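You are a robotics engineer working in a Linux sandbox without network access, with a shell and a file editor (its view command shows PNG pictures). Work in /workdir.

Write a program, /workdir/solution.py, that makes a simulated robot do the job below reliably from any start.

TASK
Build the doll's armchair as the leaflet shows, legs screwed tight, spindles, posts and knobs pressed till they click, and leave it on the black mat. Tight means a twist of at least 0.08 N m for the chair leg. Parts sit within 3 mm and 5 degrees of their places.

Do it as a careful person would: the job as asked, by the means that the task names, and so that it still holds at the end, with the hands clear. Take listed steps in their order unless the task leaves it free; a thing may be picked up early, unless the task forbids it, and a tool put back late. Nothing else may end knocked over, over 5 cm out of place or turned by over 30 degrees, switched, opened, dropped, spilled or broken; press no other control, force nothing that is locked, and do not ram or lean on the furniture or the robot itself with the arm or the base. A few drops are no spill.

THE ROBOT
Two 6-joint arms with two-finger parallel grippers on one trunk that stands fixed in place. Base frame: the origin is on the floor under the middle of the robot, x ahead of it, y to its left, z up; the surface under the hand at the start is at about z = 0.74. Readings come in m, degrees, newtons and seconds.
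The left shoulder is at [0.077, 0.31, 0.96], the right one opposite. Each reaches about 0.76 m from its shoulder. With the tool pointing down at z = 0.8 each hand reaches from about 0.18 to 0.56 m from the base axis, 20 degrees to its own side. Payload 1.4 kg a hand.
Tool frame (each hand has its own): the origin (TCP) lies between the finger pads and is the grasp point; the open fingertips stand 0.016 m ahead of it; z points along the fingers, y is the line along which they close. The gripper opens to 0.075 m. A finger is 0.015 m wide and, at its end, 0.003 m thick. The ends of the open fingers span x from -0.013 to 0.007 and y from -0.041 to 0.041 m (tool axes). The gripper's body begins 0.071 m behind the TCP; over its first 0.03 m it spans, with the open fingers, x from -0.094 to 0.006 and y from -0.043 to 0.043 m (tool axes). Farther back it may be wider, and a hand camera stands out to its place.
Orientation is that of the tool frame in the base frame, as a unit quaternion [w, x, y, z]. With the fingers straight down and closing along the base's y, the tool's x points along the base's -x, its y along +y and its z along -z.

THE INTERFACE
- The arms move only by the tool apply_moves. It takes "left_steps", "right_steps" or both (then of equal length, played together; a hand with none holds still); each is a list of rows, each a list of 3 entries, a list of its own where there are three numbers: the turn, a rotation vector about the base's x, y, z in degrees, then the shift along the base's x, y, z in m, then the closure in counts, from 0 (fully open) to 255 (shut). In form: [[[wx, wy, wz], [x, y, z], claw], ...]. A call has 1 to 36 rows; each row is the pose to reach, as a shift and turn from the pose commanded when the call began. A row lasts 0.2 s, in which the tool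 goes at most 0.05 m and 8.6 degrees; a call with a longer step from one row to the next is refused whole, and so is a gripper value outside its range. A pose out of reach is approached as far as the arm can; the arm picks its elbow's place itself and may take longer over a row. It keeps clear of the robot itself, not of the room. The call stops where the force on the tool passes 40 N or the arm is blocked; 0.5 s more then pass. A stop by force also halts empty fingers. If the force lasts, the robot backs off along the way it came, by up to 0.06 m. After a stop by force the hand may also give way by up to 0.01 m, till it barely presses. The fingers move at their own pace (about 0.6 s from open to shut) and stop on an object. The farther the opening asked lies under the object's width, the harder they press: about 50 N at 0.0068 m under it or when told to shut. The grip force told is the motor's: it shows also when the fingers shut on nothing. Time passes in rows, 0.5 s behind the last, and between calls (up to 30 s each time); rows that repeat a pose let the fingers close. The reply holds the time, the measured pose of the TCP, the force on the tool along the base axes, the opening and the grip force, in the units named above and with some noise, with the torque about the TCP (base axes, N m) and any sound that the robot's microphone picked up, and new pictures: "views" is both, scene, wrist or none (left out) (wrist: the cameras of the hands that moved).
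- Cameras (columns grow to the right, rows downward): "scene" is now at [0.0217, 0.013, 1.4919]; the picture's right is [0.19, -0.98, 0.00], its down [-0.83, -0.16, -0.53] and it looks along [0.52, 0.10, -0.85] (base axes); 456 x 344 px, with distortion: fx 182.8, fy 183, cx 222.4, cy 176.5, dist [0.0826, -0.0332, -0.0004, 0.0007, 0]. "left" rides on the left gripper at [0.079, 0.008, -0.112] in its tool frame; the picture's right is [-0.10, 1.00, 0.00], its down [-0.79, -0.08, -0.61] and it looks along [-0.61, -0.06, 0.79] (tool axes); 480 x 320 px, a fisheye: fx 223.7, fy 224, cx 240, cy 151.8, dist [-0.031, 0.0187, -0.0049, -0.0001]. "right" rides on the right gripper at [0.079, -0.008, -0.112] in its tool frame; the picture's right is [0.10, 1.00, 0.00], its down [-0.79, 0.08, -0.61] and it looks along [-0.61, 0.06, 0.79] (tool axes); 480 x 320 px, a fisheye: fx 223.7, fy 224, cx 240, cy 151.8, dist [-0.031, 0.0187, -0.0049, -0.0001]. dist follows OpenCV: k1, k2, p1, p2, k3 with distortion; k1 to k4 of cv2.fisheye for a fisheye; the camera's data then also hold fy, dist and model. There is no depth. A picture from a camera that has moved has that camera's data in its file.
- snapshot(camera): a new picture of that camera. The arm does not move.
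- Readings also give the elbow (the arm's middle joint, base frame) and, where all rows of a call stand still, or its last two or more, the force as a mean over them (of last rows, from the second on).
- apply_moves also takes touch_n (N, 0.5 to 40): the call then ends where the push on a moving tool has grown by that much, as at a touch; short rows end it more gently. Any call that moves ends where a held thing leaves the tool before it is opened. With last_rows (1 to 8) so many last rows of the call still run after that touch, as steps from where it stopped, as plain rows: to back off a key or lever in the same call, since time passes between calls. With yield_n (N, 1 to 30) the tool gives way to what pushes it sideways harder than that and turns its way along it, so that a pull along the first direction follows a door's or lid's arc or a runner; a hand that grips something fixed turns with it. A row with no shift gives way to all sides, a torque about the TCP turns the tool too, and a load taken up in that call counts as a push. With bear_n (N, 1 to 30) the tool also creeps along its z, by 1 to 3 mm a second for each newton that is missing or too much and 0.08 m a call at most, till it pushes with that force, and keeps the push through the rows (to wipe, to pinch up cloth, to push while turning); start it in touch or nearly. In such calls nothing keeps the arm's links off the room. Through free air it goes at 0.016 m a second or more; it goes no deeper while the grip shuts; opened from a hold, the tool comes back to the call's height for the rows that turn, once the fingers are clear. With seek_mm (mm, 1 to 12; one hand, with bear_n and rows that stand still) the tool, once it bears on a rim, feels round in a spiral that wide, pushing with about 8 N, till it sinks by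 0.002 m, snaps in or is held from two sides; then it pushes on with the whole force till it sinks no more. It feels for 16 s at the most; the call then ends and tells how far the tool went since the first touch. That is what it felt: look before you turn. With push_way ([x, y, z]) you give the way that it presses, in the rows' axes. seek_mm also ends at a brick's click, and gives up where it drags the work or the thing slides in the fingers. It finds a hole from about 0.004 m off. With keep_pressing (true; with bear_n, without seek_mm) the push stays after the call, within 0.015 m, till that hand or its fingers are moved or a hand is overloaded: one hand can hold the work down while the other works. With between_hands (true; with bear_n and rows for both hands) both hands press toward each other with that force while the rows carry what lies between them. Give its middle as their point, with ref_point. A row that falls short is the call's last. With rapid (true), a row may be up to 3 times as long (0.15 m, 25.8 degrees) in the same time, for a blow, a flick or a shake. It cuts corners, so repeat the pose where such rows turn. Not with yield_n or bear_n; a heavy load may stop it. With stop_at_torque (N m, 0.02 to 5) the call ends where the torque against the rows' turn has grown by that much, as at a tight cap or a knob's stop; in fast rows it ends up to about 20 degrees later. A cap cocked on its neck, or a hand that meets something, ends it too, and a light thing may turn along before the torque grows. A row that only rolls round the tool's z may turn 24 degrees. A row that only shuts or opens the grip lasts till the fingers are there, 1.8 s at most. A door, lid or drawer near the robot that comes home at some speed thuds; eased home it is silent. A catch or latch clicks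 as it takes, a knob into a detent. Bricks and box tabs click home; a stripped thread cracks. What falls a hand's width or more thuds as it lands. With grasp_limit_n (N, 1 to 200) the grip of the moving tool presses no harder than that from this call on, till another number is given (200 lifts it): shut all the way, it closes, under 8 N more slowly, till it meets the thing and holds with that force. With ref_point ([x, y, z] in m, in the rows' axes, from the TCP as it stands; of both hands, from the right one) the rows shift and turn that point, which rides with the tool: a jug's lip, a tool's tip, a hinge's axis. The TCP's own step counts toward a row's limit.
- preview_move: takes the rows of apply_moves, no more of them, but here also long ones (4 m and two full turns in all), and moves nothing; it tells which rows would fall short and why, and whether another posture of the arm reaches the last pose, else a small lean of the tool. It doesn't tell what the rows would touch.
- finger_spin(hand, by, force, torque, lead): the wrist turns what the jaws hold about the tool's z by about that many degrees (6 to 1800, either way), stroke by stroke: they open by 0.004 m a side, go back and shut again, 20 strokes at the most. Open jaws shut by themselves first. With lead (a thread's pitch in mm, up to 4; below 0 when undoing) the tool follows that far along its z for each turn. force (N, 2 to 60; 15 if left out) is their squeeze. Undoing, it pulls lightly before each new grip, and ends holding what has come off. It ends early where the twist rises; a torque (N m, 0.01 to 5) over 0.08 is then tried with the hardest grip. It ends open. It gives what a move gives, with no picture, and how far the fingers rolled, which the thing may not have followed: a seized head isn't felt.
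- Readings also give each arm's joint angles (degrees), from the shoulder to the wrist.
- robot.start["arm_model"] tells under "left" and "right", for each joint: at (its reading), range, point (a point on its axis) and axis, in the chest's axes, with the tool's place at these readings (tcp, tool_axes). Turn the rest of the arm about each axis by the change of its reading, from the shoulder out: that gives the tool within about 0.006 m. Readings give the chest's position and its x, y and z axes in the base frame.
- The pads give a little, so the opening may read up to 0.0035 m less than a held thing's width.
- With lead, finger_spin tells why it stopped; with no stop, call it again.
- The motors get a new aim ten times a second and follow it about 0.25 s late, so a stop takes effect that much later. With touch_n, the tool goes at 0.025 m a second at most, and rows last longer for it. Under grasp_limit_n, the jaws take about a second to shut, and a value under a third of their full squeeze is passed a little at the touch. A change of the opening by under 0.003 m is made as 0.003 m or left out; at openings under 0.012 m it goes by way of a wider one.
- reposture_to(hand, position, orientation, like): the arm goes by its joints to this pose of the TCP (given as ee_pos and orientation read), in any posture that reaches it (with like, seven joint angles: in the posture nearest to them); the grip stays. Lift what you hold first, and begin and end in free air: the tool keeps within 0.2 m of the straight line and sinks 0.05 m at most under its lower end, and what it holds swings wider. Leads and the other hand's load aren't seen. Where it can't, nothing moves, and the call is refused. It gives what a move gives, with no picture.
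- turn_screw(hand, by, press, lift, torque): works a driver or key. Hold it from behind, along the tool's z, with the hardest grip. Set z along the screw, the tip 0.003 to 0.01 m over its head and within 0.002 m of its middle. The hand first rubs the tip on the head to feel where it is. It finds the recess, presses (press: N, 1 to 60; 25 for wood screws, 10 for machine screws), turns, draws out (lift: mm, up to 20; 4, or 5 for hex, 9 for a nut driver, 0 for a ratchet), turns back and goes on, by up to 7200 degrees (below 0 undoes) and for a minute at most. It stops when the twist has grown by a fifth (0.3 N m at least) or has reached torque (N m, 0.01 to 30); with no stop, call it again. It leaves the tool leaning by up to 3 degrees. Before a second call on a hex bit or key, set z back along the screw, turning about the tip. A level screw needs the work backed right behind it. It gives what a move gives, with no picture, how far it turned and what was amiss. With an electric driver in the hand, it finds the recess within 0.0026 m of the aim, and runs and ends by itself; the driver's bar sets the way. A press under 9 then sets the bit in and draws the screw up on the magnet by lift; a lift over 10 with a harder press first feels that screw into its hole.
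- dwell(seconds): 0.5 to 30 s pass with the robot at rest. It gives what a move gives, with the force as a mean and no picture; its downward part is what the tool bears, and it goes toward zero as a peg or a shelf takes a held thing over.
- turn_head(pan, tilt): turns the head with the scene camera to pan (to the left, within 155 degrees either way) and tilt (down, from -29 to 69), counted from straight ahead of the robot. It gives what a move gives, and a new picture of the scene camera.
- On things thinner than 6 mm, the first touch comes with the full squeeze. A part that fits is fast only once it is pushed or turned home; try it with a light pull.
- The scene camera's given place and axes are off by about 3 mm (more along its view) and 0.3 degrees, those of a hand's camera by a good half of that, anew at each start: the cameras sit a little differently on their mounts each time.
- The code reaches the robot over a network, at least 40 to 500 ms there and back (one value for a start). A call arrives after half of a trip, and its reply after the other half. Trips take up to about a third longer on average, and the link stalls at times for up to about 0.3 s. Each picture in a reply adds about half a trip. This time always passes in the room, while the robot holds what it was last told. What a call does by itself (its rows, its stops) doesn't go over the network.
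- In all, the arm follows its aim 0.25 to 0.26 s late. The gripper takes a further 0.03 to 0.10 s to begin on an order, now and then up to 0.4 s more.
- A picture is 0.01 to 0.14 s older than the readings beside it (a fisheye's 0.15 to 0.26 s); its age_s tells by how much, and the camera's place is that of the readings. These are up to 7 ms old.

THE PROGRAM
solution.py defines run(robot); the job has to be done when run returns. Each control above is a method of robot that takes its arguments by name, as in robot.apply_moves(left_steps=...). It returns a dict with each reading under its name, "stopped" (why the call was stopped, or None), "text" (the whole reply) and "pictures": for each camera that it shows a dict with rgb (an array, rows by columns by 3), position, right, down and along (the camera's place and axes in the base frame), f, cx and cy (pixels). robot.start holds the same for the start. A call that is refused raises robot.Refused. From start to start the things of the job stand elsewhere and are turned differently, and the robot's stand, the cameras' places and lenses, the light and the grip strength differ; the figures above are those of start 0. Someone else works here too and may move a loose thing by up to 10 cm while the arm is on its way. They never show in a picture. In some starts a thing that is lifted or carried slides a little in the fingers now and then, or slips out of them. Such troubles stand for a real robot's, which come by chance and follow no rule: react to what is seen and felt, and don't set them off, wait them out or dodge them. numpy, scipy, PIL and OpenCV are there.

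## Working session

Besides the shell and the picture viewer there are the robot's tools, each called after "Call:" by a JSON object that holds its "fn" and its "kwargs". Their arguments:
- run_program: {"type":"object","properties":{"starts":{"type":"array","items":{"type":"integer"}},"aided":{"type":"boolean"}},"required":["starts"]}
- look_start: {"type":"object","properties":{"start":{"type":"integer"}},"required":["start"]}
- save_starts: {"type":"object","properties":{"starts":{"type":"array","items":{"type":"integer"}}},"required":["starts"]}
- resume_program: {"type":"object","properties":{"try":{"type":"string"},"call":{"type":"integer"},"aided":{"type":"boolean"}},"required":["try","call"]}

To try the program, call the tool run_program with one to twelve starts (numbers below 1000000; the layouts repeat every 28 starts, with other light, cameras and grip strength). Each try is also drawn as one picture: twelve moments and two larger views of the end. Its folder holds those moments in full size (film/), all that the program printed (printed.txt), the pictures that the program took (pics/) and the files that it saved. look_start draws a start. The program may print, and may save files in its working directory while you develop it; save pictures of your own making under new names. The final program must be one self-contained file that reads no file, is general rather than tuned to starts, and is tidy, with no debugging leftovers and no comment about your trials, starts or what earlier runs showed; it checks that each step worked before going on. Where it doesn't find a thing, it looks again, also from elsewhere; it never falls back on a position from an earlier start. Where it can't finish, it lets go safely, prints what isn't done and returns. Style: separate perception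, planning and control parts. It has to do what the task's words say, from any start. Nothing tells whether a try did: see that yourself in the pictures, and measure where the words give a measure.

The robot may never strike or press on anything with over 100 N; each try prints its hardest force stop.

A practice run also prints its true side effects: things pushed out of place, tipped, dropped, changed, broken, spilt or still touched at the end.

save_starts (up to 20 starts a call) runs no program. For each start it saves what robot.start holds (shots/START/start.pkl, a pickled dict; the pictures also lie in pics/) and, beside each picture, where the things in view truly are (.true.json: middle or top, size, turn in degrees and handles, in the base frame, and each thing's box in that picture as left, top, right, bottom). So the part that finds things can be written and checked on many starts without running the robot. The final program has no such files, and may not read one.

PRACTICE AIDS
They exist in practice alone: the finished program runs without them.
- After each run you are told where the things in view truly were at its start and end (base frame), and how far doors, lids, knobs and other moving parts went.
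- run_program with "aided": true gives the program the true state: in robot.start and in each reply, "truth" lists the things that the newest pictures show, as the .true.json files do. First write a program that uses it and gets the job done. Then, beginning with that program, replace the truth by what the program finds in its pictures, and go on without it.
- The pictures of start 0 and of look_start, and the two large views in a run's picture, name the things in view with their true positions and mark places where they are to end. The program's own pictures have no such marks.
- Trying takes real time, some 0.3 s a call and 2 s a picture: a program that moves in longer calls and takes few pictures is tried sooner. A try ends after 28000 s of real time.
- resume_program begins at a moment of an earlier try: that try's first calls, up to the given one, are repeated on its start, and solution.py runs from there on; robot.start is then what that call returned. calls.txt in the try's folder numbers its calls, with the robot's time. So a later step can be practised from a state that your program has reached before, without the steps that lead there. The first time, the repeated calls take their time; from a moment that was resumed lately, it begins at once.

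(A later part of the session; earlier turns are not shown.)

Call:
{"fn": "run_program", "kwargs": {"starts": [156,165,168,169,170,171,172,173,174,175,176,177]}}

```text
start 156: the program ran to its end; ended at 2116 s after 857 calls; force stops 0; side effects: none; picture: runs/023_start156/film.png
truly, at the start (base frame, m): black mat top [0.43, -0.012, 0.742], turned -90.0 degrees; chair seat middle [0.418, -0.009, 0.757], turned 98.0 degrees; chair arm middle [0.38, 0.21, 0.747], turned 154.0 degrees; chair arm middle [0.267, 0.237, 0.747], turned 24.0 degrees; crest rail middle [0.362, -0.336, 0.753], turned -85.0 degrees; chair leg middle [0.54, 0.327, 0.796], turned 90.0 degrees; chair leg middle [0.54, 0.271, 0.796], turned 90.0 degrees; chair leg middle [0.54, 0.215, 0.796], turned 90.0 degrees; chair leg middle [0.54, 0.159, 0.796], turned 90.0 degrees; dark back spindle middle [0.43, -0.202, 0.826], turned -90.0 degrees; dark back spindle middle [0.43, -0.247, 0.826], turned -90.0 degrees; dark back spindle middle [0.43, -0.293, 0.826], turned -90.0 degrees; tall back post middle [0.54, -0.296, 0.84], turned -90.0 degrees; tall back post middle [0.54, -0.345, 0.84], turned -90.0 degrees; short arm post middle [0.54, -0.2, 0.789], turned -90.0 degrees; short arm post middle [0.54, -0.248, 0.789], turned -90.0 degrees
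truly, at the end (base frame, m): chair seat middle [0.445, -0.006, 0.846], turned -136.0 degrees; chair arm middle [0.494, 0.035, 0.922], turned -135.0 degrees; chair arm middle [0.402, -0.054, 0.922], turned -136.0 degrees; crest rail middle [0.482, -0.044, 1.007], turned 44.0 degrees; chair leg middle [0.361, -0.012, 0.792], turned -106.0 degrees; chair leg middle [0.452, 0.078, 0.792], turned -150.0 degrees; chair leg middle [0.44, -0.093, 0.792], turned -165.0 degrees; dark back spindle middle [0.503, -0.023, 0.926], turned -61.0 degrees; dark back spindle middle [0.482, -0.044, 0.926], turned -32.0 degrees; dark back spindle middle [0.46, -0.065, 0.926], turned -46.0 degrees; tall back post middle [0.528, 0.001, 0.94], turned -32.0 degrees; tall back post middle [0.436, -0.089, 0.94], turned -46.0 degrees; short arm post middle [0.466, 0.064, 0.889], turned -46.0 degrees; short arm post middle [0.375, -0.026, 0.889], turned -46.0 degrees; acorn knob middle [0.528, 0.001, 1.034], turned -133.0 degrees; acorn knob middle [0.436, -0.089, 1.034], turned 98.0 degrees
Trouble: the knob is not where it should be
The chair is built and stands on the mat.

start 165: the program ran to its end; ended at 1465 s after 647 calls; force stops 0; side effects: none; picture: runs/023_start165/film.png
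truly, at the start (base frame, m): black mat top [0.33, 0.138, 0.742], turned -90.0 degrees; chair seat middle [0.311, 0.142, 0.757], turned 83.0 degrees; chair arm middle [0.318, 0.426, 0.747], turned -56.0 degrees; chair arm middle [0.57, 0.482, 0.747], turned -21.0 degrees; crest rail middle [0.291, -0.262, 0.753], turned -22.0 degrees; chair leg middle [0.44, 0.477, 0.796], turned 90.0 degrees; chair leg middle [0.44, 0.421, 0.796], turned 90.0 degrees; chair leg middle [0.44, 0.365, 0.796], turned 90.0 degrees; chair leg middle [0.44, 0.309, 0.796], turned 90.0 degrees; dark back spindle middle [0.33, -0.052, 0.826], turned -90.0 degrees; dark back spindle middle [0.33, -0.097, 0.826], turned -90.0 degrees; dark back spindle middle [0.33, -0.143, 0.826], turned -90.0 degrees; tall back post middle [0.44, -0.146, 0.84], turned -90.0 degrees; tall back post middle [0.44, -0.195, 0.84], turned -90.0 degrees; short arm post middle [0.44, -0.05, 0.789], turned -90.0 degrees; short arm post middle [0.44, -0.098, 0.789], turned -90.0 degrees
truly, at the end (base frame, m): black mat top [0.33, 0.138, 0.742], turned -90.0 degrees; chair seat middle [0.336, 0.126, 0.846], turned -30.0 degrees; chair arm middle [0.253, 0.352, 0.747], turned 0.0 degrees; chair arm middle [0.57, 0.482, 0.747], turned -21.0 degrees; crest rail middle [0.291, -0.262, 0.753], turned -22.0 degrees; chair leg middle [0.364, 0.046, 0.792], turned 16.0 degrees; chair leg middle [0.253, 0.11, 0.792], turned 120.0 degrees; chair leg middle [0.42, 0.145, 0.792], turned -89.0 degrees; chair leg middle [0.309, 0.209, 0.792], turned -60.0 degrees; dark back spindle middle [0.388, 0.157, 0.926], turned -30.0 degrees; dark back spindle middle [0.362, 0.172, 0.926], turned -29.0 degrees; dark back spindle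 middle [0.336, 0.187, 0.926], turned -61.0 degrees; tall back post middle [0.417, 0.14, 0.94], turned -59.0 degrees; tall back post middle [0.306, 0.204, 0.94], turned -45.0 degrees; short arm post middle [0.374, 0.064, 0.889], turned -106.0 degrees; short arm post middle [0.263, 0.127, 0.889], turned -60.0 degrees
Trouble: no free way for the right hand
Trouble: no free way for the right hand
Trouble: no free way for the right hand
Trouble: no free way for the right hand
Trouble: no free way for the right hand
Trouble: no free way for the right hand
Giving up: no free way for the right hand
Not done: 2 x arm, 1 x crest, 2 x knob

start 168: the program ran to its end; ended at 1964 s after 787 calls; force stops 0; side effects: none; picture: runs/023_start168/film.png
truly, at the start (base frame, m): black mat top [0.43, -0.012, 0.742], turned -90.0 degrees; chair seat middle [0.429, -0.013, 0.757], turned 90.0 degrees; chair arm middle [0.588, -0.006, 0.747], turned 4.0 degrees; chair arm middle [0.378, 0.165, 0.747], turned -130.0 degrees; crest rail middle [0.247, -0.083, 0.753], turned -99.0 degrees; chair leg middle [0.54, 0.327, 0.796], turned 90.0 degrees; chair leg middle [0.54, 0.271, 0.796], turned 90.0 degrees; chair leg middle [0.54, 0.215, 0.796], turned 90.0 degrees; chair leg middle [0.54, 0.159, 0.796], turned 90.0 degrees; dark back spindle middle [0.43, -0.202, 0.826], turned -90.0 degrees; dark back spindle middle [0.43, -0.247, 0.826], turned -90.0 degrees; dark back spindle middle [0.43, -0.293, 0.826], turned -90.0 degrees; tall back post middle [0.54, -0.296, 0.84], turned -90.0 degrees; tall back post middle [0.54, -0.345, 0.84], turned -90.0 degrees; short arm post middle [0.54, -0.2, 0.789], turned -90.0 degrees; short arm post middle [0.54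, -0.248, 0.789], turned -90.0 degrees
truly, at the end (base frame, m): chair seat middle [0.419, -0.026, 0.846], turned -122.0 degrees; chair arm middle [0.388, -0.082, 0.922], turned -123.0 degrees; chair arm middle [0.457, 0.025, 0.922], turned -122.0 degrees; crest rail middle [0.463, -0.055, 1.007], turned -122.0 degrees; chair leg middle [0.338, -0.051, 0.792], turned -107.0 degrees; chair leg middle [0.406, 0.057, 0.792], turned -152.0 degrees; chair leg middle [0.434, -0.112, 0.792], turned -63.0 degrees; chair leg middle [0.503, -0.004, 0.792], turned -63.0 degrees; dark back spindle middle [0.479, -0.029, 0.926], turned -48.0 degrees; dark back spindle middle [0.463, -0.055, 0.926], turned -19.0 degrees; dark back spindle middle [0.447, -0.08, 0.926], turned -33.0 degrees; tall back post middle [0.498, -0.001, 0.94], turned 13.0 degrees; tall back post middle [0.429, -0.109, 0.94], turned -33.0 degrees; short arm post middle [0.423, 0.046, 0.889], turned -48.0 degrees; short arm post middle [0.355, -0.062, 0.889], turned -33.0 degrees; acorn knob middle [0.429, -0.109, 1.034], turned 160.0 degrees
The chair is built and stands on the mat.

start 169: the program ran to its end; ended at 1903 s after 792 calls; force stops 0; side effects: none; picture: runs/023_start169/film.png
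truly, at the start (base frame, m): black mat top [0.38, 0.138, 0.742], turned -90.0 degrees; chair seat middle [0.398, 0.124, 0.757], turned 91.0 degrees; chair arm middle [0.379, 0.354, 0.747], turned 14.0 degrees; chair arm middle [0.258, 0.428, 0.747], turned 19.0 degrees; crest rail middle [0.361, -0.236, 0.753], turned -166.0 degrees; chair leg middle [0.49, 0.477, 0.796], turned 90.0 degrees; chair leg middle [0.49, 0.421, 0.796], turned 90.0 degrees; chair leg middle [0.49, 0.365, 0.796], turned 90.0 degrees; chair leg middle [0.49, 0.309, 0.796], turned 90.0 degrees; dark back spindle middle [0.38, -0.052, 0.826], turned -90.0 degrees; dark back spindle middle [0.38, -0.097, 0.826], turned -90.0 degrees; dark back spindle middle [0.38, -0.143, 0.826], turned -90.0 degrees; tall back post middle [0.49, -0.146, 0.84], turned -90.0 degrees; tall back post middle [0.49, -0.195, 0.84], turned -90.0 degrees; short arm post middle [0.49, -0.05, 0.789], turned -90.0 degrees; short arm post middle [0.49, -0.098, 0.789], turned -90.0 degrees
truly, at the end (base frame, m): chair seat middle [0.357, 0.131, 0.846], turned -100.0 degrees; chair arm middle [0.35, 0.067, 0.922], turned -100.0 degrees; chair arm middle [0.373, 0.193, 0.922], turned -100.0 degrees; crest rail middle [0.409, 0.122, 1.007], turned -100.0 degrees; chair leg middle [0.314, 0.204, 0.792], turned -100.0 degrees; chair leg middle [0.292, 0.078, 0.792], turned -40.0 degrees; dark back spindle middle [0.415, 0.151, 0.926], turned -25.0 degrees; dark back spindle middle [0.409, 0.122, 0.926], turned -26.0 degrees; dark back spindle middle [0.404, 0.092, 0.926], turned -41.0 degrees; tall back post middle [0.421, 0.185, 0.94], turned -71.0 degrees; tall back post middle [0.398, 0.059, 0.94], turned -41.0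 degrees; short arm post middle [0.334, 0.2, 0.889], turned -86.0 degrees; short arm post middle [0.311, 0.074, 0.889], turned -40.0 degrees; acorn knob middle [0.398, 0.059, 1.034], turned 155.0 degrees; acorn knob middle [0.421, 0.185, 1.034], turned 139.0 degrees; dark segment middle [0.395, -0.685, 0.75], turned -176.0 degrees
The chair is built and stands on the mat.

start 170: the program ran to its end; ended at 1795 s after 824 calls; force stops 0; side effects: none; picture: runs/023_start170/film.png
truly, at the start (base frame, m): black mat top [0.38, 0.088, 0.742], turned -90.0 degrees; chair seat middle [0.393, 0.091, 0.757], turned 104.0 degrees; chair arm middle [0.271, 0.351, 0.747], turned 19.0 degrees; chair arm middle [0.591, 0.468, 0.747], turned -37.0 degrees; crest rail middle [0.446, -0.186, 0.753], turned 88.0 degrees; chair leg middle [0.49, 0.427, 0.796], turned 90.0 degrees; chair leg middle [0.49, 0.371, 0.796], turned 90.0 degrees; chair leg middle [0.49, 0.315, 0.796], turned 90.0 degrees; chair leg middle [0.49, 0.259, 0.796], turned 90.0 degrees; dark back spindle middle [0.38, -0.102, 0.826], turned -90.0 degrees; dark back spindle middle [0.38, -0.147, 0.826], turned -90.0 degrees; dark back spindle middle [0.38, -0.193, 0.826], turned -90.0 degrees; tall back post middle [0.49, -0.196, 0.84], turned -90.0 degrees; tall back post middle [0.49, -0.245, 0.84], turned -90.0 degrees; short arm post middle [0.49, -0.1, 0.789], turned -90.0 degrees; short arm post middle [0.49, -0.148, 0.789], turned -90.0 degrees
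truly, at the end (base frame, m): chair seat middle [0.38, 0.081, 0.846], turned -164.0 degrees; chair arm middle [0.444, 0.093, 0.922], turned -165.0 degrees; chair arm middle [0.32, 0.059, 0.922], turned -164.0 degrees; crest rail middle [0.394, 0.03, 1.007], turned 16.0 degrees; chair leg middle [0.304, 0.116, 0.792], turned -138.0 degrees; chair leg middle [0.334, 0.007, 0.792], turned 166.0 degrees; dark back spindle middle [0.423, 0.037, 0.926], turned -59.0 degrees; dark back spindle middle [0.395, 0.029, 0.926], turned -74.0 degrees; dark back spindle middle [0.366, 0.021, 0.926], turned -89.0 degrees; tall back post middle [0.456, 0.047, 0.94], turned -30.0 degrees; tall back post middle [0.333, 0.012, 0.94], turned -60.0 degrees; short arm post middle [0.433, 0.131, 0.889], turned -61.0 degrees; short arm post middle [0.309, 0.097, 0.889], turned -59.0 degrees; acorn knob middle [0.456, 0.047, 1.034], turned 168.0 degrees; acorn knob middle [0.333, 0.012, 1.034], turned -165.0 degrees; red finial middle [0.32, 0.695, 0.751], turned -90.0 degrees
The chair is built and stands on the mat.

start 171: the program ran to its end; ended at 2326 s after 871 calls; force stops 0; side effects: none; picture: runs/023_start171/film.png
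truly, at the start (base frame, m): black mat top [0.43, -0.012, 0.742], turned -90.0 degrees; chair seat middle [0.42, -0.006, 0.757], turned 94.0 degrees; chair arm middle [0.388, 0.298, 0.747], turned 114.0 degrees; chair arm middle [0.351, 0.179, 0.747], turned 131.0 degrees; crest rail middle [0.358, -0.37, 0.753], turned -111.0 degrees; chair leg middle [0.54, 0.327, 0.796], turned 90.0 degrees; chair leg middle [0.54, 0.271, 0.796], turned 90.0 degrees; chair leg middle [0.54, 0.215, 0.796], turned 90.0 degrees; chair leg middle [0.54, 0.159, 0.796], turned 90.0 degrees; dark back spindle middle [0.43, -0.202, 0.826], turned -90.0 degrees; dark back spindle middle [0.43, -0.247, 0.826], turned -90.0 degrees; dark back spindle middle [0.43, -0.293, 0.826], turned -90.0 degrees; tall back post middle [0.54, -0.296, 0.84], turned -90.0 degrees; tall back post middle [0.54, -0.345, 0.84], turned -90.0 degrees; short arm post middle [0.54, -0.2, 0.789], turned -90.0 degrees; short arm post middle [0.54, -0.248, 0.789], turned -90.0 degrees
truly, at the end (base frame, m): chair seat middle [0.397, 0.009, 0.846], turned -107.0 degrees; chair arm middle [0.42, 0.068, 0.922], turned -107.0 degrees; chair arm middle [0.383, -0.054, 0.922], turned -106.0 degrees; crest rail middle [0.448, -0.006, 1.007], turned -107.0 degrees; chair leg middle [0.326, -0.037, 0.792], turned -92.0 degrees; chair leg middle [0.362, 0.086, 0.792], turned -121.0 degrees; chair leg middle [0.435, -0.069, 0.792], turned -136.0 degrees; chair leg middle [0.472, 0.053, 0.792], turned -47.0 degrees; dark back spindle middle [0.456, 0.022, 0.926], turned -46.0 degrees; dark back spindle middle [0.448, -0.006, 0.926], turned -3.0 degrees; dark back spindle middle [0.439, -0.035, 0.926], turned -16.0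 degrees; tall back post middle [0.466, 0.055, 0.94], turned -2.0 degrees; tall back post middle [0.429, -0.068, 0.94], turned -35.0 degrees; short arm post middle [0.381, 0.08, 0.889], turned -31.0 degrees; short arm post middle [0.345, -0.043, 0.889], turned -32.0 degrees; acorn knob middle [0.429, -0.068, 1.034], turned 134.0 degrees
The chair is built and stands on the mat.

start 172: the program ran to its end; ended at 2082 s after 905 calls; force stops 0; side effects: none; picture: runs/023_start172/film.png
truly, at the start (base frame, m): black mat top [0.43, -0.012, 0.742], turned -90.0 degrees; chair seat middle [0.45, -0.012, 0.757], turned 90.0 degrees; chair arm middle [0.333, 0.307, 0.747], turned 134.0 degrees; chair arm middle [0.51, 0.386, 0.747], turned 86.0 degrees; crest rail middle [0.314, -0.323, 0.753], turned 145.0 degrees; chair leg middle [0.54, 0.327, 0.796], turned 90.0 degrees; chair leg middle [0.54, 0.271, 0.796], turned 90.0 degrees; chair leg middle [0.54, 0.215, 0.796], turned 90.0 degrees; chair leg middle [0.54, 0.159, 0.796], turned 90.0 degrees; dark back spindle middle [0.43, -0.202, 0.826], turned -90.0 degrees; dark back spindle middle [0.43, -0.247, 0.826], turned -90.0 degrees; dark back spindle middle [0.43, -0.293, 0.826], turned -90.0 degrees; tall back post middle [0.54, -0.296, 0.84], turned -90.0 degrees; tall back post middle [0.54, -0.345, 0.84], turned -90.0 degrees; short arm post middle [0.54, -0.2, 0.789], turned -90.0 degrees; short arm post middle [0.54, -0.248, 0.789], turned -90.0 degrees
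truly, at the end (base frame, m): chair seat middle [0.434, -0.011, 0.846], turned -119.0 degrees; chair arm middle [0.407, -0.07, 0.922], turned -119.0 degrees; chair arm middle [0.47, 0.043, 0.922], turned -119.0 degrees; crest rail middle [0.48, -0.037, 1.007], turned -119.0 degrees; chair leg middle [0.417, 0.071, 0.792], turned -149.0 degrees; chair leg middle [0.355, -0.041, 0.792], turned -104.0 degrees; chair leg middle [0.455, -0.096, 0.792], turned -119.0 degrees; chair leg middle [0.517, 0.016, 0.792], turned -65.0 degrees; dark back spindle middle [0.495, -0.011, 0.926], turned -59.0 degrees; dark back spindle middle [0.48, -0.037, 0.926], turned -44.0 degrees; dark back spindle middle [0.466, -0.063, 0.926], turned -29.0 degrees; tall back post middle [0.511, 0.019, 0.94], turned -15.0 degrees; tall back post middle [0.449, -0.093, 0.94], turned -44.0 degrees; short arm post middle [0.435, 0.062, 0.889], turned -44.0 degrees; short arm post middle [0.372, -0.05, 0.889], turned -44.0 degrees; acorn knob middle [0.449, -0.093, 1.034], turned -132.0 degrees
Trouble: a straight move is out of the right hand's reach
Trouble: the seat is not where it should be
The chair is built and stands on the mat.

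start 173: the program ran to its end; ended at 1749 s after 680 calls; force stops 0; side effects: none; picture: runs/023_start173/film.png
truly, at the start (base frame, m): black mat top [0.38, -0.012, 0.742], turned -90.0 degrees; chair seat middle [0.365, -0.015, 0.757], turned 82.0 degrees; chair arm middle [0.295, 0.216, 0.747], turned -33.0 degrees; chair arm middle [0.534, 0.04, 0.747], turned 173.0 degrees; crest rail middle [0.273, -0.333, 0.753], turned 57.0 degrees; chair leg middle [0.49, 0.327, 0.796], turned 90.0 degrees; chair leg middle [0.49, 0.271, 0.796], turned 90.0 degrees; chair leg middle [0.49, 0.215, 0.796], turned 90.0 degrees; chair leg middle [0.49, 0.159, 0.796], turned 90.0 degrees; dark back spindle middle [0.38, -0.202, 0.826], turned -90.0 degrees; dark back spindle middle [0.38, -0.247, 0.826], turned -90.0 degrees; dark back spindle middle [0.38, -0.293, 0.826], turned -90.0 degrees; tall back post middle [0.49, -0.296, 0.84], turned -90.0 degrees; tall back post middle [0.49, -0.345, 0.84], turned -90.0 degrees; short arm post middle [0.49, -0.2, 0.789], turned -90.0 degrees; short arm post middle [0.49, -0.248, 0.789], turned -90.0 degrees
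truly, at the end (base frame, m): black mat top [0.38, -0.012, 0.742], turned -90.0 degrees; chair seat middle [0.385, -0.01, 0.846], turned -133.0 degrees; chair arm middle [0.295, 0.216, 0.747], turned -33.0 degrees; chair arm middle [0.259, -0.205, 0.747], turned 180.0 degrees; crest rail middle [0.281, -0.407, 0.753], turned 59.0 degrees; chair leg middle [0.302, -0.019, 0.792], turned -143.0 degrees; chair leg middle [0.389, 0.074, 0.792], turned -148.0 degrees; chair leg middle [0.384, -0.097, 0.792], turned -178.0 degrees; dark back spindle middle [0.445, -0.025, 0.926], turned -58.0 degrees; dark back spindle middle [0.424, -0.047, 0.926], turned -28.0 degrees; dark back spindle middle [0.403, -0.068, 0.926], turned -43.0 degrees; tall back post middle [0.468, 0.0, 0.94], turned 1.0 degrees; tall back post middle [0.38, -0.093, 0.94], turned -44.0 degrees; short arm post middle [0.404, 0.06, 0.889], turned -44.0 degrees; short arm post middle [0.316, -0.033, 0.889], turned -58.0 degrees; acorn knob middle [0.273, 0.383, 0.749], turned 64.0 degrees
Trouble: no free way for the left hand
Trouble: no free way for the left hand
Trouble: no free way for the left hand
Trouble: no free way for the left hand
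Trouble: no free way for the left hand
Trouble: no free way for the left hand
Giving up: no free way for the left hand
Not done: 2 x arm, 1 x crest, 2 x knob

start 174: the program ran to its end; ended at 1702 s after 757 calls; force stops 0; side effects: none; picture: runs/023_start174/film.png
truly, at the start (base frame, m): black mat top [0.43, 0.088, 0.742], turned -90.0 degrees; chair seat middle [0.412, 0.083, 0.757], turned 96.0 degrees; chair arm middle [0.264, 0.179, 0.747], turned 177.0 degrees; chair arm middle [0.489, 0.511, 0.747], turned -44.0 degrees; crest rail middle [0.377, -0.291, 0.753], turned 126.0 degrees; chair leg middle [0.54, 0.427, 0.796], turned 90.0 degrees; chair leg middle [0.54, 0.371, 0.796], turned 90.0 degrees; chair leg middle [0.54, 0.315, 0.796], turned 90.0 degrees; chair leg middle [0.54, 0.259, 0.796], turned 90.0 degrees; dark back spindle middle [0.43, -0.101, 0.826], turned -90.0 degrees; dark back spindle middle [0.43, -0.147, 0.826], turned -90.0 degrees; dark back spindle middle [0.43, -0.193, 0.826], turned -90.0 degrees; tall back post middle [0.54, -0.196, 0.84], turned -90.0 degrees; tall back post middle [0.54, -0.244, 0.84], turned -90.0 degrees; short arm post middle [0.54, -0.1, 0.789], turned -90.0 degrees; short arm post middle [0.54, -0.148, 0.789], turned -90.0 degrees
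truly, at the end (base frame, m): chair seat middle [0.442, 0.073, 0.846], turned -137.0 degrees; chair arm middle [0.492, 0.113, 0.922], turned -137.0 degrees; chair arm middle [0.398, 0.026, 0.922], turned -137.0 degrees; crest rail middle [0.478, 0.034, 1.007], turned -137.0 degrees; chair leg middle [0.357, 0.069, 0.792], turned -123.0 degrees; chair leg middle [0.435, -0.014, 0.792], turned 179.0 degrees; dark back spindle middle [0.5, 0.055, 0.926], turned -64.0 degrees; dark back spindle middle [0.478, 0.034, 0.926], turned -46.0 degrees; dark back spindle middle [0.456, 0.014, 0.926], turned -59.0 degrees; tall back post middle [0.524, 0.078, 0.94], turned -32.0 degrees; tall back post middle [0.431, -0.01, 0.94], turned -47.0 degrees; short arm post middle [0.464, 0.142, 0.889], turned -47.0 degrees; short arm post middle [0.371, 0.055, 0.889], turned -62.0 degrees; acorn knob middle [0.524, 0.078, 1.034], turned 158.0 degrees; acorn knob middle [0.431, -0.01, 1.034], turned 126.0 degrees; red finial middle [0.37, 0.695, 0.751], turned -90.0 degrees
The chair is built and stands on the mat.

start 175: the program ran to its end; ended at 1835 s after 836 calls; force stops 0; side effects: none; picture: runs/023_start175/film.png
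truly, at the start (base frame, m): black mat top [0.43, -0.012, 0.742], turned -90.0 degrees; chair seat middle [0.434, -0.001, 0.757], turned 82.0 degrees; chair arm middle [0.308, 0.267, 0.747], turned 84.0 degrees; chair arm middle [0.298, 0.419, 0.747], turned 127.0 degrees; crest rail middle [0.476, -0.278, 0.753], turned 84.0 degrees; chair leg middle [0.54, 0.327, 0.796], turned 90.0 degrees; chair leg middle [0.54, 0.271, 0.796], turned 90.0 degrees; chair leg middle [0.54, 0.215, 0.796], turned 90.0 degrees; chair leg middle [0.54, 0.159, 0.796], turned 90.0 degrees; dark back spindle middle [0.43, -0.202, 0.826], turned -90.0 degrees; dark back spindle middle [0.43, -0.247, 0.826], turned -90.0 degrees; dark back spindle middle [0.43, -0.293, 0.826], turned -90.0 degrees; tall back post middle [0.54, -0.296, 0.84], turned -90.0 degrees; tall back post middle [0.54, -0.345, 0.84], turned -90.0 degrees; short arm post middle [0.54, -0.2, 0.789], turned -90.0 degrees; short arm post middle [0.54, -0.248, 0.789], turned -90.0 degrees
truly, at the end (base frame, m): chair seat middle [0.429, -0.013, 0.846], turned -136.0 degrees; chair arm middle [0.478, 0.028, 0.922], turned -136.0 degrees; chair arm middle [0.386, -0.06, 0.922], turned -136.0 degrees; crest rail middle [0.466, -0.051, 1.007], turned 44.0 degrees; chair leg middle [0.345, -0.018, 0.792], turned -135.0 degrees; chair leg middle [0.437, 0.071, 0.792], turned 179.0 degrees; chair leg middle [0.424, -0.099, 0.792], turned -91.0 degrees; dark back spindle middle [0.488, -0.03, 0.926], turned -61.0 degrees; dark back spindle middle [0.466, -0.051, 0.926], turned -29.0 degrees; dark back spindle middle [0.445, -0.071, 0.926], turned -46.0 degrees; tall back post middle [0.512, -0.006, 0.94], turned -1.0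 degrees; tall back post middle [0.42, -0.095, 0.94], turned -47.0 degrees; short arm post middle [0.45, 0.057, 0.889], turned -46.0 degrees; short arm post middle [0.359, -0.032, 0.889], turned -61.0 degrees; acorn knob middle [0.42, -0.095, 1.034], turned 165.0 degrees; acorn knob middle [0.512, -0.006, 1.034], turned 172.0 degrees
The chair is built and stands on the mat.

start 176: the program ran to its end; ended at 2505 s after 933 calls; force stops 0; side effects: chair rail is still touched; picture: runs/023_start176/film.png
truly, at the start (base frame, m): black mat top [0.38, 0.088, 0.742], turned -90.0 degrees; chair seat middle [0.4, 0.086, 0.757], turned 82.0 degrees; chair arm middle [0.21, 0.152, 0.747], turned 177.0 degrees; chair arm middle [0.386, 0.41, 0.747], turned -175.0 degrees; crest rail middle [0.365, -0.293, 0.753], turned -12.0 degrees; chair leg middle [0.49, 0.427, 0.796], turned 90.0 degrees; chair leg middle [0.49, 0.371, 0.796], turned 90.0 degrees; chair leg middle [0.49, 0.315, 0.796], turned 90.0 degrees; chair leg middle [0.49, 0.259, 0.796], turned 90.0 degrees; dark back spindle middle [0.38, -0.102, 0.826], turned -90.0 degrees; dark back spindle middle [0.38, -0.147, 0.826], turned -90.0 degrees; dark back spindle middle [0.38, -0.193, 0.826], turned -90.0 degrees; tall back post middle [0.49, -0.196, 0.84], turned -90.0 degrees; tall back post middle [0.49, -0.245, 0.84], turned -90.0 degrees; short arm post middle [0.49, -0.1, 0.789], turned -90.0 degrees; short arm post middle [0.49, -0.148, 0.789], turned -90.0 degrees
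truly, at the end (base frame, m): chair seat middle [0.365, 0.1, 0.825], turned 24.0 degrees; crest rail middle [0.224, -0.466, 1.026], turned -30.0 degrees; chair leg middle [0.419, 0.149, 0.893], turned -80.0 degrees; chair leg middle [0.41, 0.036, 0.89], turned 80.0 degrees; dark back spindle middle [0.278, 0.054, 0.808], turned -91.0 degrees; tall back post middle [0.263, 0.053, 0.881], turned -95.0 degrees; tall back post middle [0.271, 0.056, 0.754], turned -92.0 degrees; acorn knob middle [0.564, 0.318, 0.749], turned -98.0 degrees; acorn knob middle [0.416, 0.543, 0.749], turned -6.0 degrees; bowl foot middle [0.5, -0.605, 0.754], turned -90.0 degrees; leaflet middle [0.692, 0.029, 0.873], turned -93.0 degrees; dark segment middle [0.395, -0.735, 0.75], turned -176.0 degrees
Trouble: the crest does not find its place
Trouble: the crest does not find its place
Trouble: the right hand is held up
Trouble: the seat is not where it should be
Trouble: the chair is not found
Trouble: no free way for the left hand
Giving up: no free way for the left hand
Not done: 1 x crest, 2 x knob

start 177: the program ran to its end; ended at 2123 s after 858 calls; force stops 0; side effects: none; picture: runs/023_start177/film.png
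truly, at the start (base frame, m): black mat top [0.43, 0.038, 0.742], turned -90.0 degrees; chair seat middle [0.446, 0.036, 0.757], turned 82.0 degrees; chair arm middle [0.483, 0.317, 0.747], turned -6.0 degrees; chair arm middle [0.455, 0.454, 0.747], turned -95.0 degrees; crest rail middle [0.305, -0.203, 0.753], turned -130.0 degrees; chair leg middle [0.54, 0.377, 0.796], turned 90.0 degrees; chair leg middle [0.54, 0.321, 0.796], turned 90.0 degrees; chair leg middle [0.54, 0.265, 0.796], turned 90.0 degrees; chair leg middle [0.54, 0.209, 0.796], turned 90.0 degrees; dark back spindle middle [0.43, -0.152, 0.826], turned -90.0 degrees; dark back spindle middle [0.43, -0.197, 0.826], turned -90.0 degrees; dark back spindle middle [0.43, -0.243, 0.826], turned -90.0 degrees; tall back post middle [0.54, -0.246, 0.84], turned -90.0 degrees; tall back post middle [0.54, -0.295, 0.84], turned -90.0 degrees; short arm post middle [0.54, -0.15, 0.789], turned -90.0 degrees; short arm post middle [0.54, -0.198, 0.789], turned -90.0 degrees
truly, at the end (base frame, m): chair seat middle [0.43, 0.035, 0.846], turned -137.0 degrees; chair arm middle [0.48, 0.075, 0.922], turned -137.0 degrees; chair arm middle [0.386, -0.013, 0.922], turned -137.0 degrees; crest rail middle [0.466, -0.004, 1.007], turned -137.0 degrees; chair leg middle [0.439, 0.119, 0.792], turned -124.0 degrees; chair leg middle [0.346, 0.031, 0.792], turned 149.0 degrees; chair leg middle [0.424, -0.052, 0.792], turned -77.0 degrees; chair leg middle [0.517, 0.036, 0.792], turned -62.0 degrees; dark back spindle middle [0.488, 0.017, 0.926], turned -61.0 degrees; dark back spindle middle [0.466, -0.004, 0.926], turned -47.0 degrees; dark back spindle middle [0.445, -0.025, 0.926], turned -47.0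 degrees; tall back post middle [0.513, 0.04, 0.94], turned -33.0 degrees; tall back post middle [0.42, -0.048, 0.94], turned -48.0 degrees; short arm post middle [0.453, 0.104, 0.889], turned -46.0 degrees; short arm post middle [0.359, 0.016, 0.889], turned -62.0 degrees; acorn knob middle [0.513, 0.04, 1.034], turned -175.0 degrees
Trouble: the knob is not where it should be
The chair is built and stands on the mat.
```

```bash
cd /workdir; ls runs/023_start176 runs/023_start176/film; ls runs/023_start176/pics | tail -50 | tr '\n' ' '; tail -5 runs/023_start176/calls.txt | cut -c1-200
```

```text
runs/023_start176:
calls.txt
film
film.png
pics
printed.txt
solution.py

runs/023_start176/film:
00_0s.png
01_59s.png
02_209s.png
03_425s.png
04_740s.png
05_876s.png
06_997s.png
07_1384s.png
08_1703s.png
09_1995s.png
10_2128s.png
11_2505s.png
941_right.json 941_right.png 944_scene.json 944_scene.png 945_scene.json 945_scene.png 947_scene.json 947_scene.png 949_left.json 949_left.png 951_left.json 951_left.png 953_left.json 953_left.png 955_left.json 955_left.png 957_left.json 957_left.png 959_left.json 959_left.png 961_left.json 961_left.png 963_left.json 963_left.png 966_left.json 966_left.png 968_left.json 968_left.png 970_left.json 970_left.png 972_left.json 972_left.png 974_left.json 974_left.png 976_left.json 976_left.png 978_left.json 978_left.png 981_left.json 981_left.png 983_left.json 983_left.png 985_left.json 985_left.png 987_left.json 987_left.png 989_left.json 989_left.png 991_left.json 991_left.png 929 2471.8 s apply_moves
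930 2480.2 s apply_moves
931 2488.2 s apply_moves
932 2499.1 s apply_moves
933 2505.3 s apply_moves
```

View /workdir/runs/023_start176/film.png

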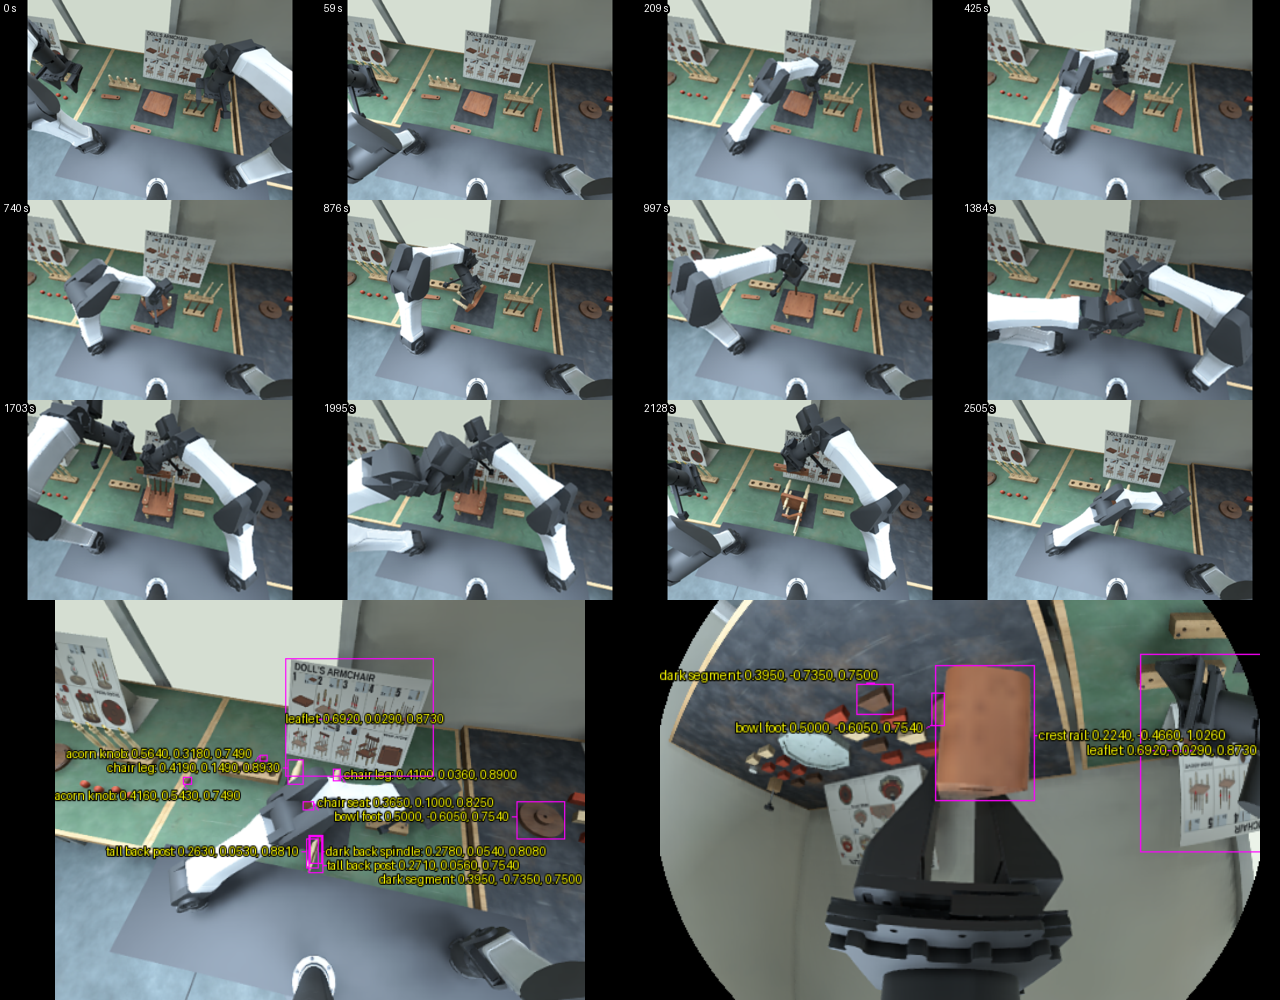

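```bash
cd /workdir; ls runs/023_start176/pics | grep png | awk -F_ '$1>=810 && $1<=945' | tr '\n' ' '; echo; awk '$1>=770 && $1<=890' runs/023_start176/calls.txt | awk '{printf "%s:%s:%s ", $1,$2,substr($4,1,4)}'; cat runs/023_start176/pics/941_right.json
```

```text
810_left.png 811_right.png 822_left.png 823_right.png 833_left.png 834_right.png 847_left.png 848_right.png 850_left.png 851_right.png 862_left.png 863_right.png 873_left.png 874_right.png 884_left.png 885_right.png 896_left.png 897_right.png 911_left.png 912_right.png 919_right.png 925_right.png 928_right.png 930_right.png 940_left.png 941_right.png 944_scene.png 945_scene.png 
770:1810.3:appl 771:1816.2:appl 772:1819.7:appl 773:1821.6:appl 774:1821.8:snap 775:1822.1:snap 776:1824.3:appl 777:1825.4:appl 778:1826.5:appl 779:1827.6:appl 780:1830.3:appl 781:1838.2:appl 782:1843.9:appl 783:1847.2:appl 784:1848.2:appl 785:1849.3:appl 786:1852.9:appl 787:1858.1:appl 788:1858.2:snap 789:1858.5:snap 790:1870.9:appl 791:1871.1:snap 792:1871.4:snap 793:1874.0:appl 794:1875.0:appl 795:1876.1:appl 796:1877.3:appl 797:1880.2:appl 798:1888.2:appl 799:1895.1:appl 800:1898.4:appl 801:1900.1:appl 802:1900.3:snap 803:1900.6:snap 804:1903.3:appl 805:1904.3:appl 806:1905.4:appl 807:1906.5:appl 808:1909.7:appl 809:1917.6:appl 810:1924.9:appl 811:1928.1:appl 812:1929.8:appl 813:1930.0:snap 814:1930.3:snap 815:1932.9:appl 816:1934.0:appl 817:1935.1:appl 818:1936.2:appl 819:1939.3:appl 820:1947.2:appl 821:1954.7:appl 822:1958.0:appl 823:1959.7:appl 824:1959.9:snap 825:1960.2:snap 826:1963.0:appl 827:1964.1:appl 828:1965.2:appl 829:1966.2:appl 830:1969.1:appl 831:1977.0:appl 832:1984.9:appl 833:1986.8:appl 834:1990.3:appl 835:1992.2:appl 836:1992.4:snap 837:1992.7:snap 838:1995.4:appl 839:1996.5:appl 840:1997.6:appl 841:1998.7:appl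 842:2001.6:appl 843:2009.6:appl 844:2017.4:appl 845:2020.3:appl 846:2024.0:appl 847:2025.1:appl 848:2026.2:appl 849:2028.2:appl 850:2028.4:snap 851:2028.7:snap 852:2050.4:appl 853:2051.9:appl 854:2053.0:appl 855:2054.1:appl 856:2059.8:appl 857:2061.3:appl 858:2061.4:snap 859:2063.9:appl 860:2067.2:appl 861:2069.1:appl 862:2070.8:appl 863:2076.2:appl 864:2076.4:snap 865:2084.1:appl 866:2085.2:appl 867:2085.4:snap 868:2088.7:appl 869:2088.9:snap 870:2093.0:appl 871:2094.1:appl 872:2095.2:appl 873:2096.5:appl 874:2100.2:appl 875:2107.5:appl 876:2108.8:appl 877:2113.7:appl 878:2113.9:snap 879:2114.1:snap 880:2116.7:appl 881:2117.8:appl 882:2118.0:snap 883:2121.3:snap 884:2128.2:appl 885:2128.4:snap 886:2148.6:appl 887:2148.8:snap 888:2155.5:appl 889:2155.7:snap 890:2163.6:appl {"position": [0.3937, -0.0172, 1.0859], "right": [-0.9987, 0.0462, -0.0208], "down": [-0.0184, 0.0532, 0.9984], "along": [0.0473, 0.9975, -0.0523], "f": 223.7, "cx": 240.0, "cy": 151.8, "fy": 224.0, "dist": [-0.031, 0.0187, -0.0049, -0.0001], "model": "fisheye", "age_s": 0.169}
```

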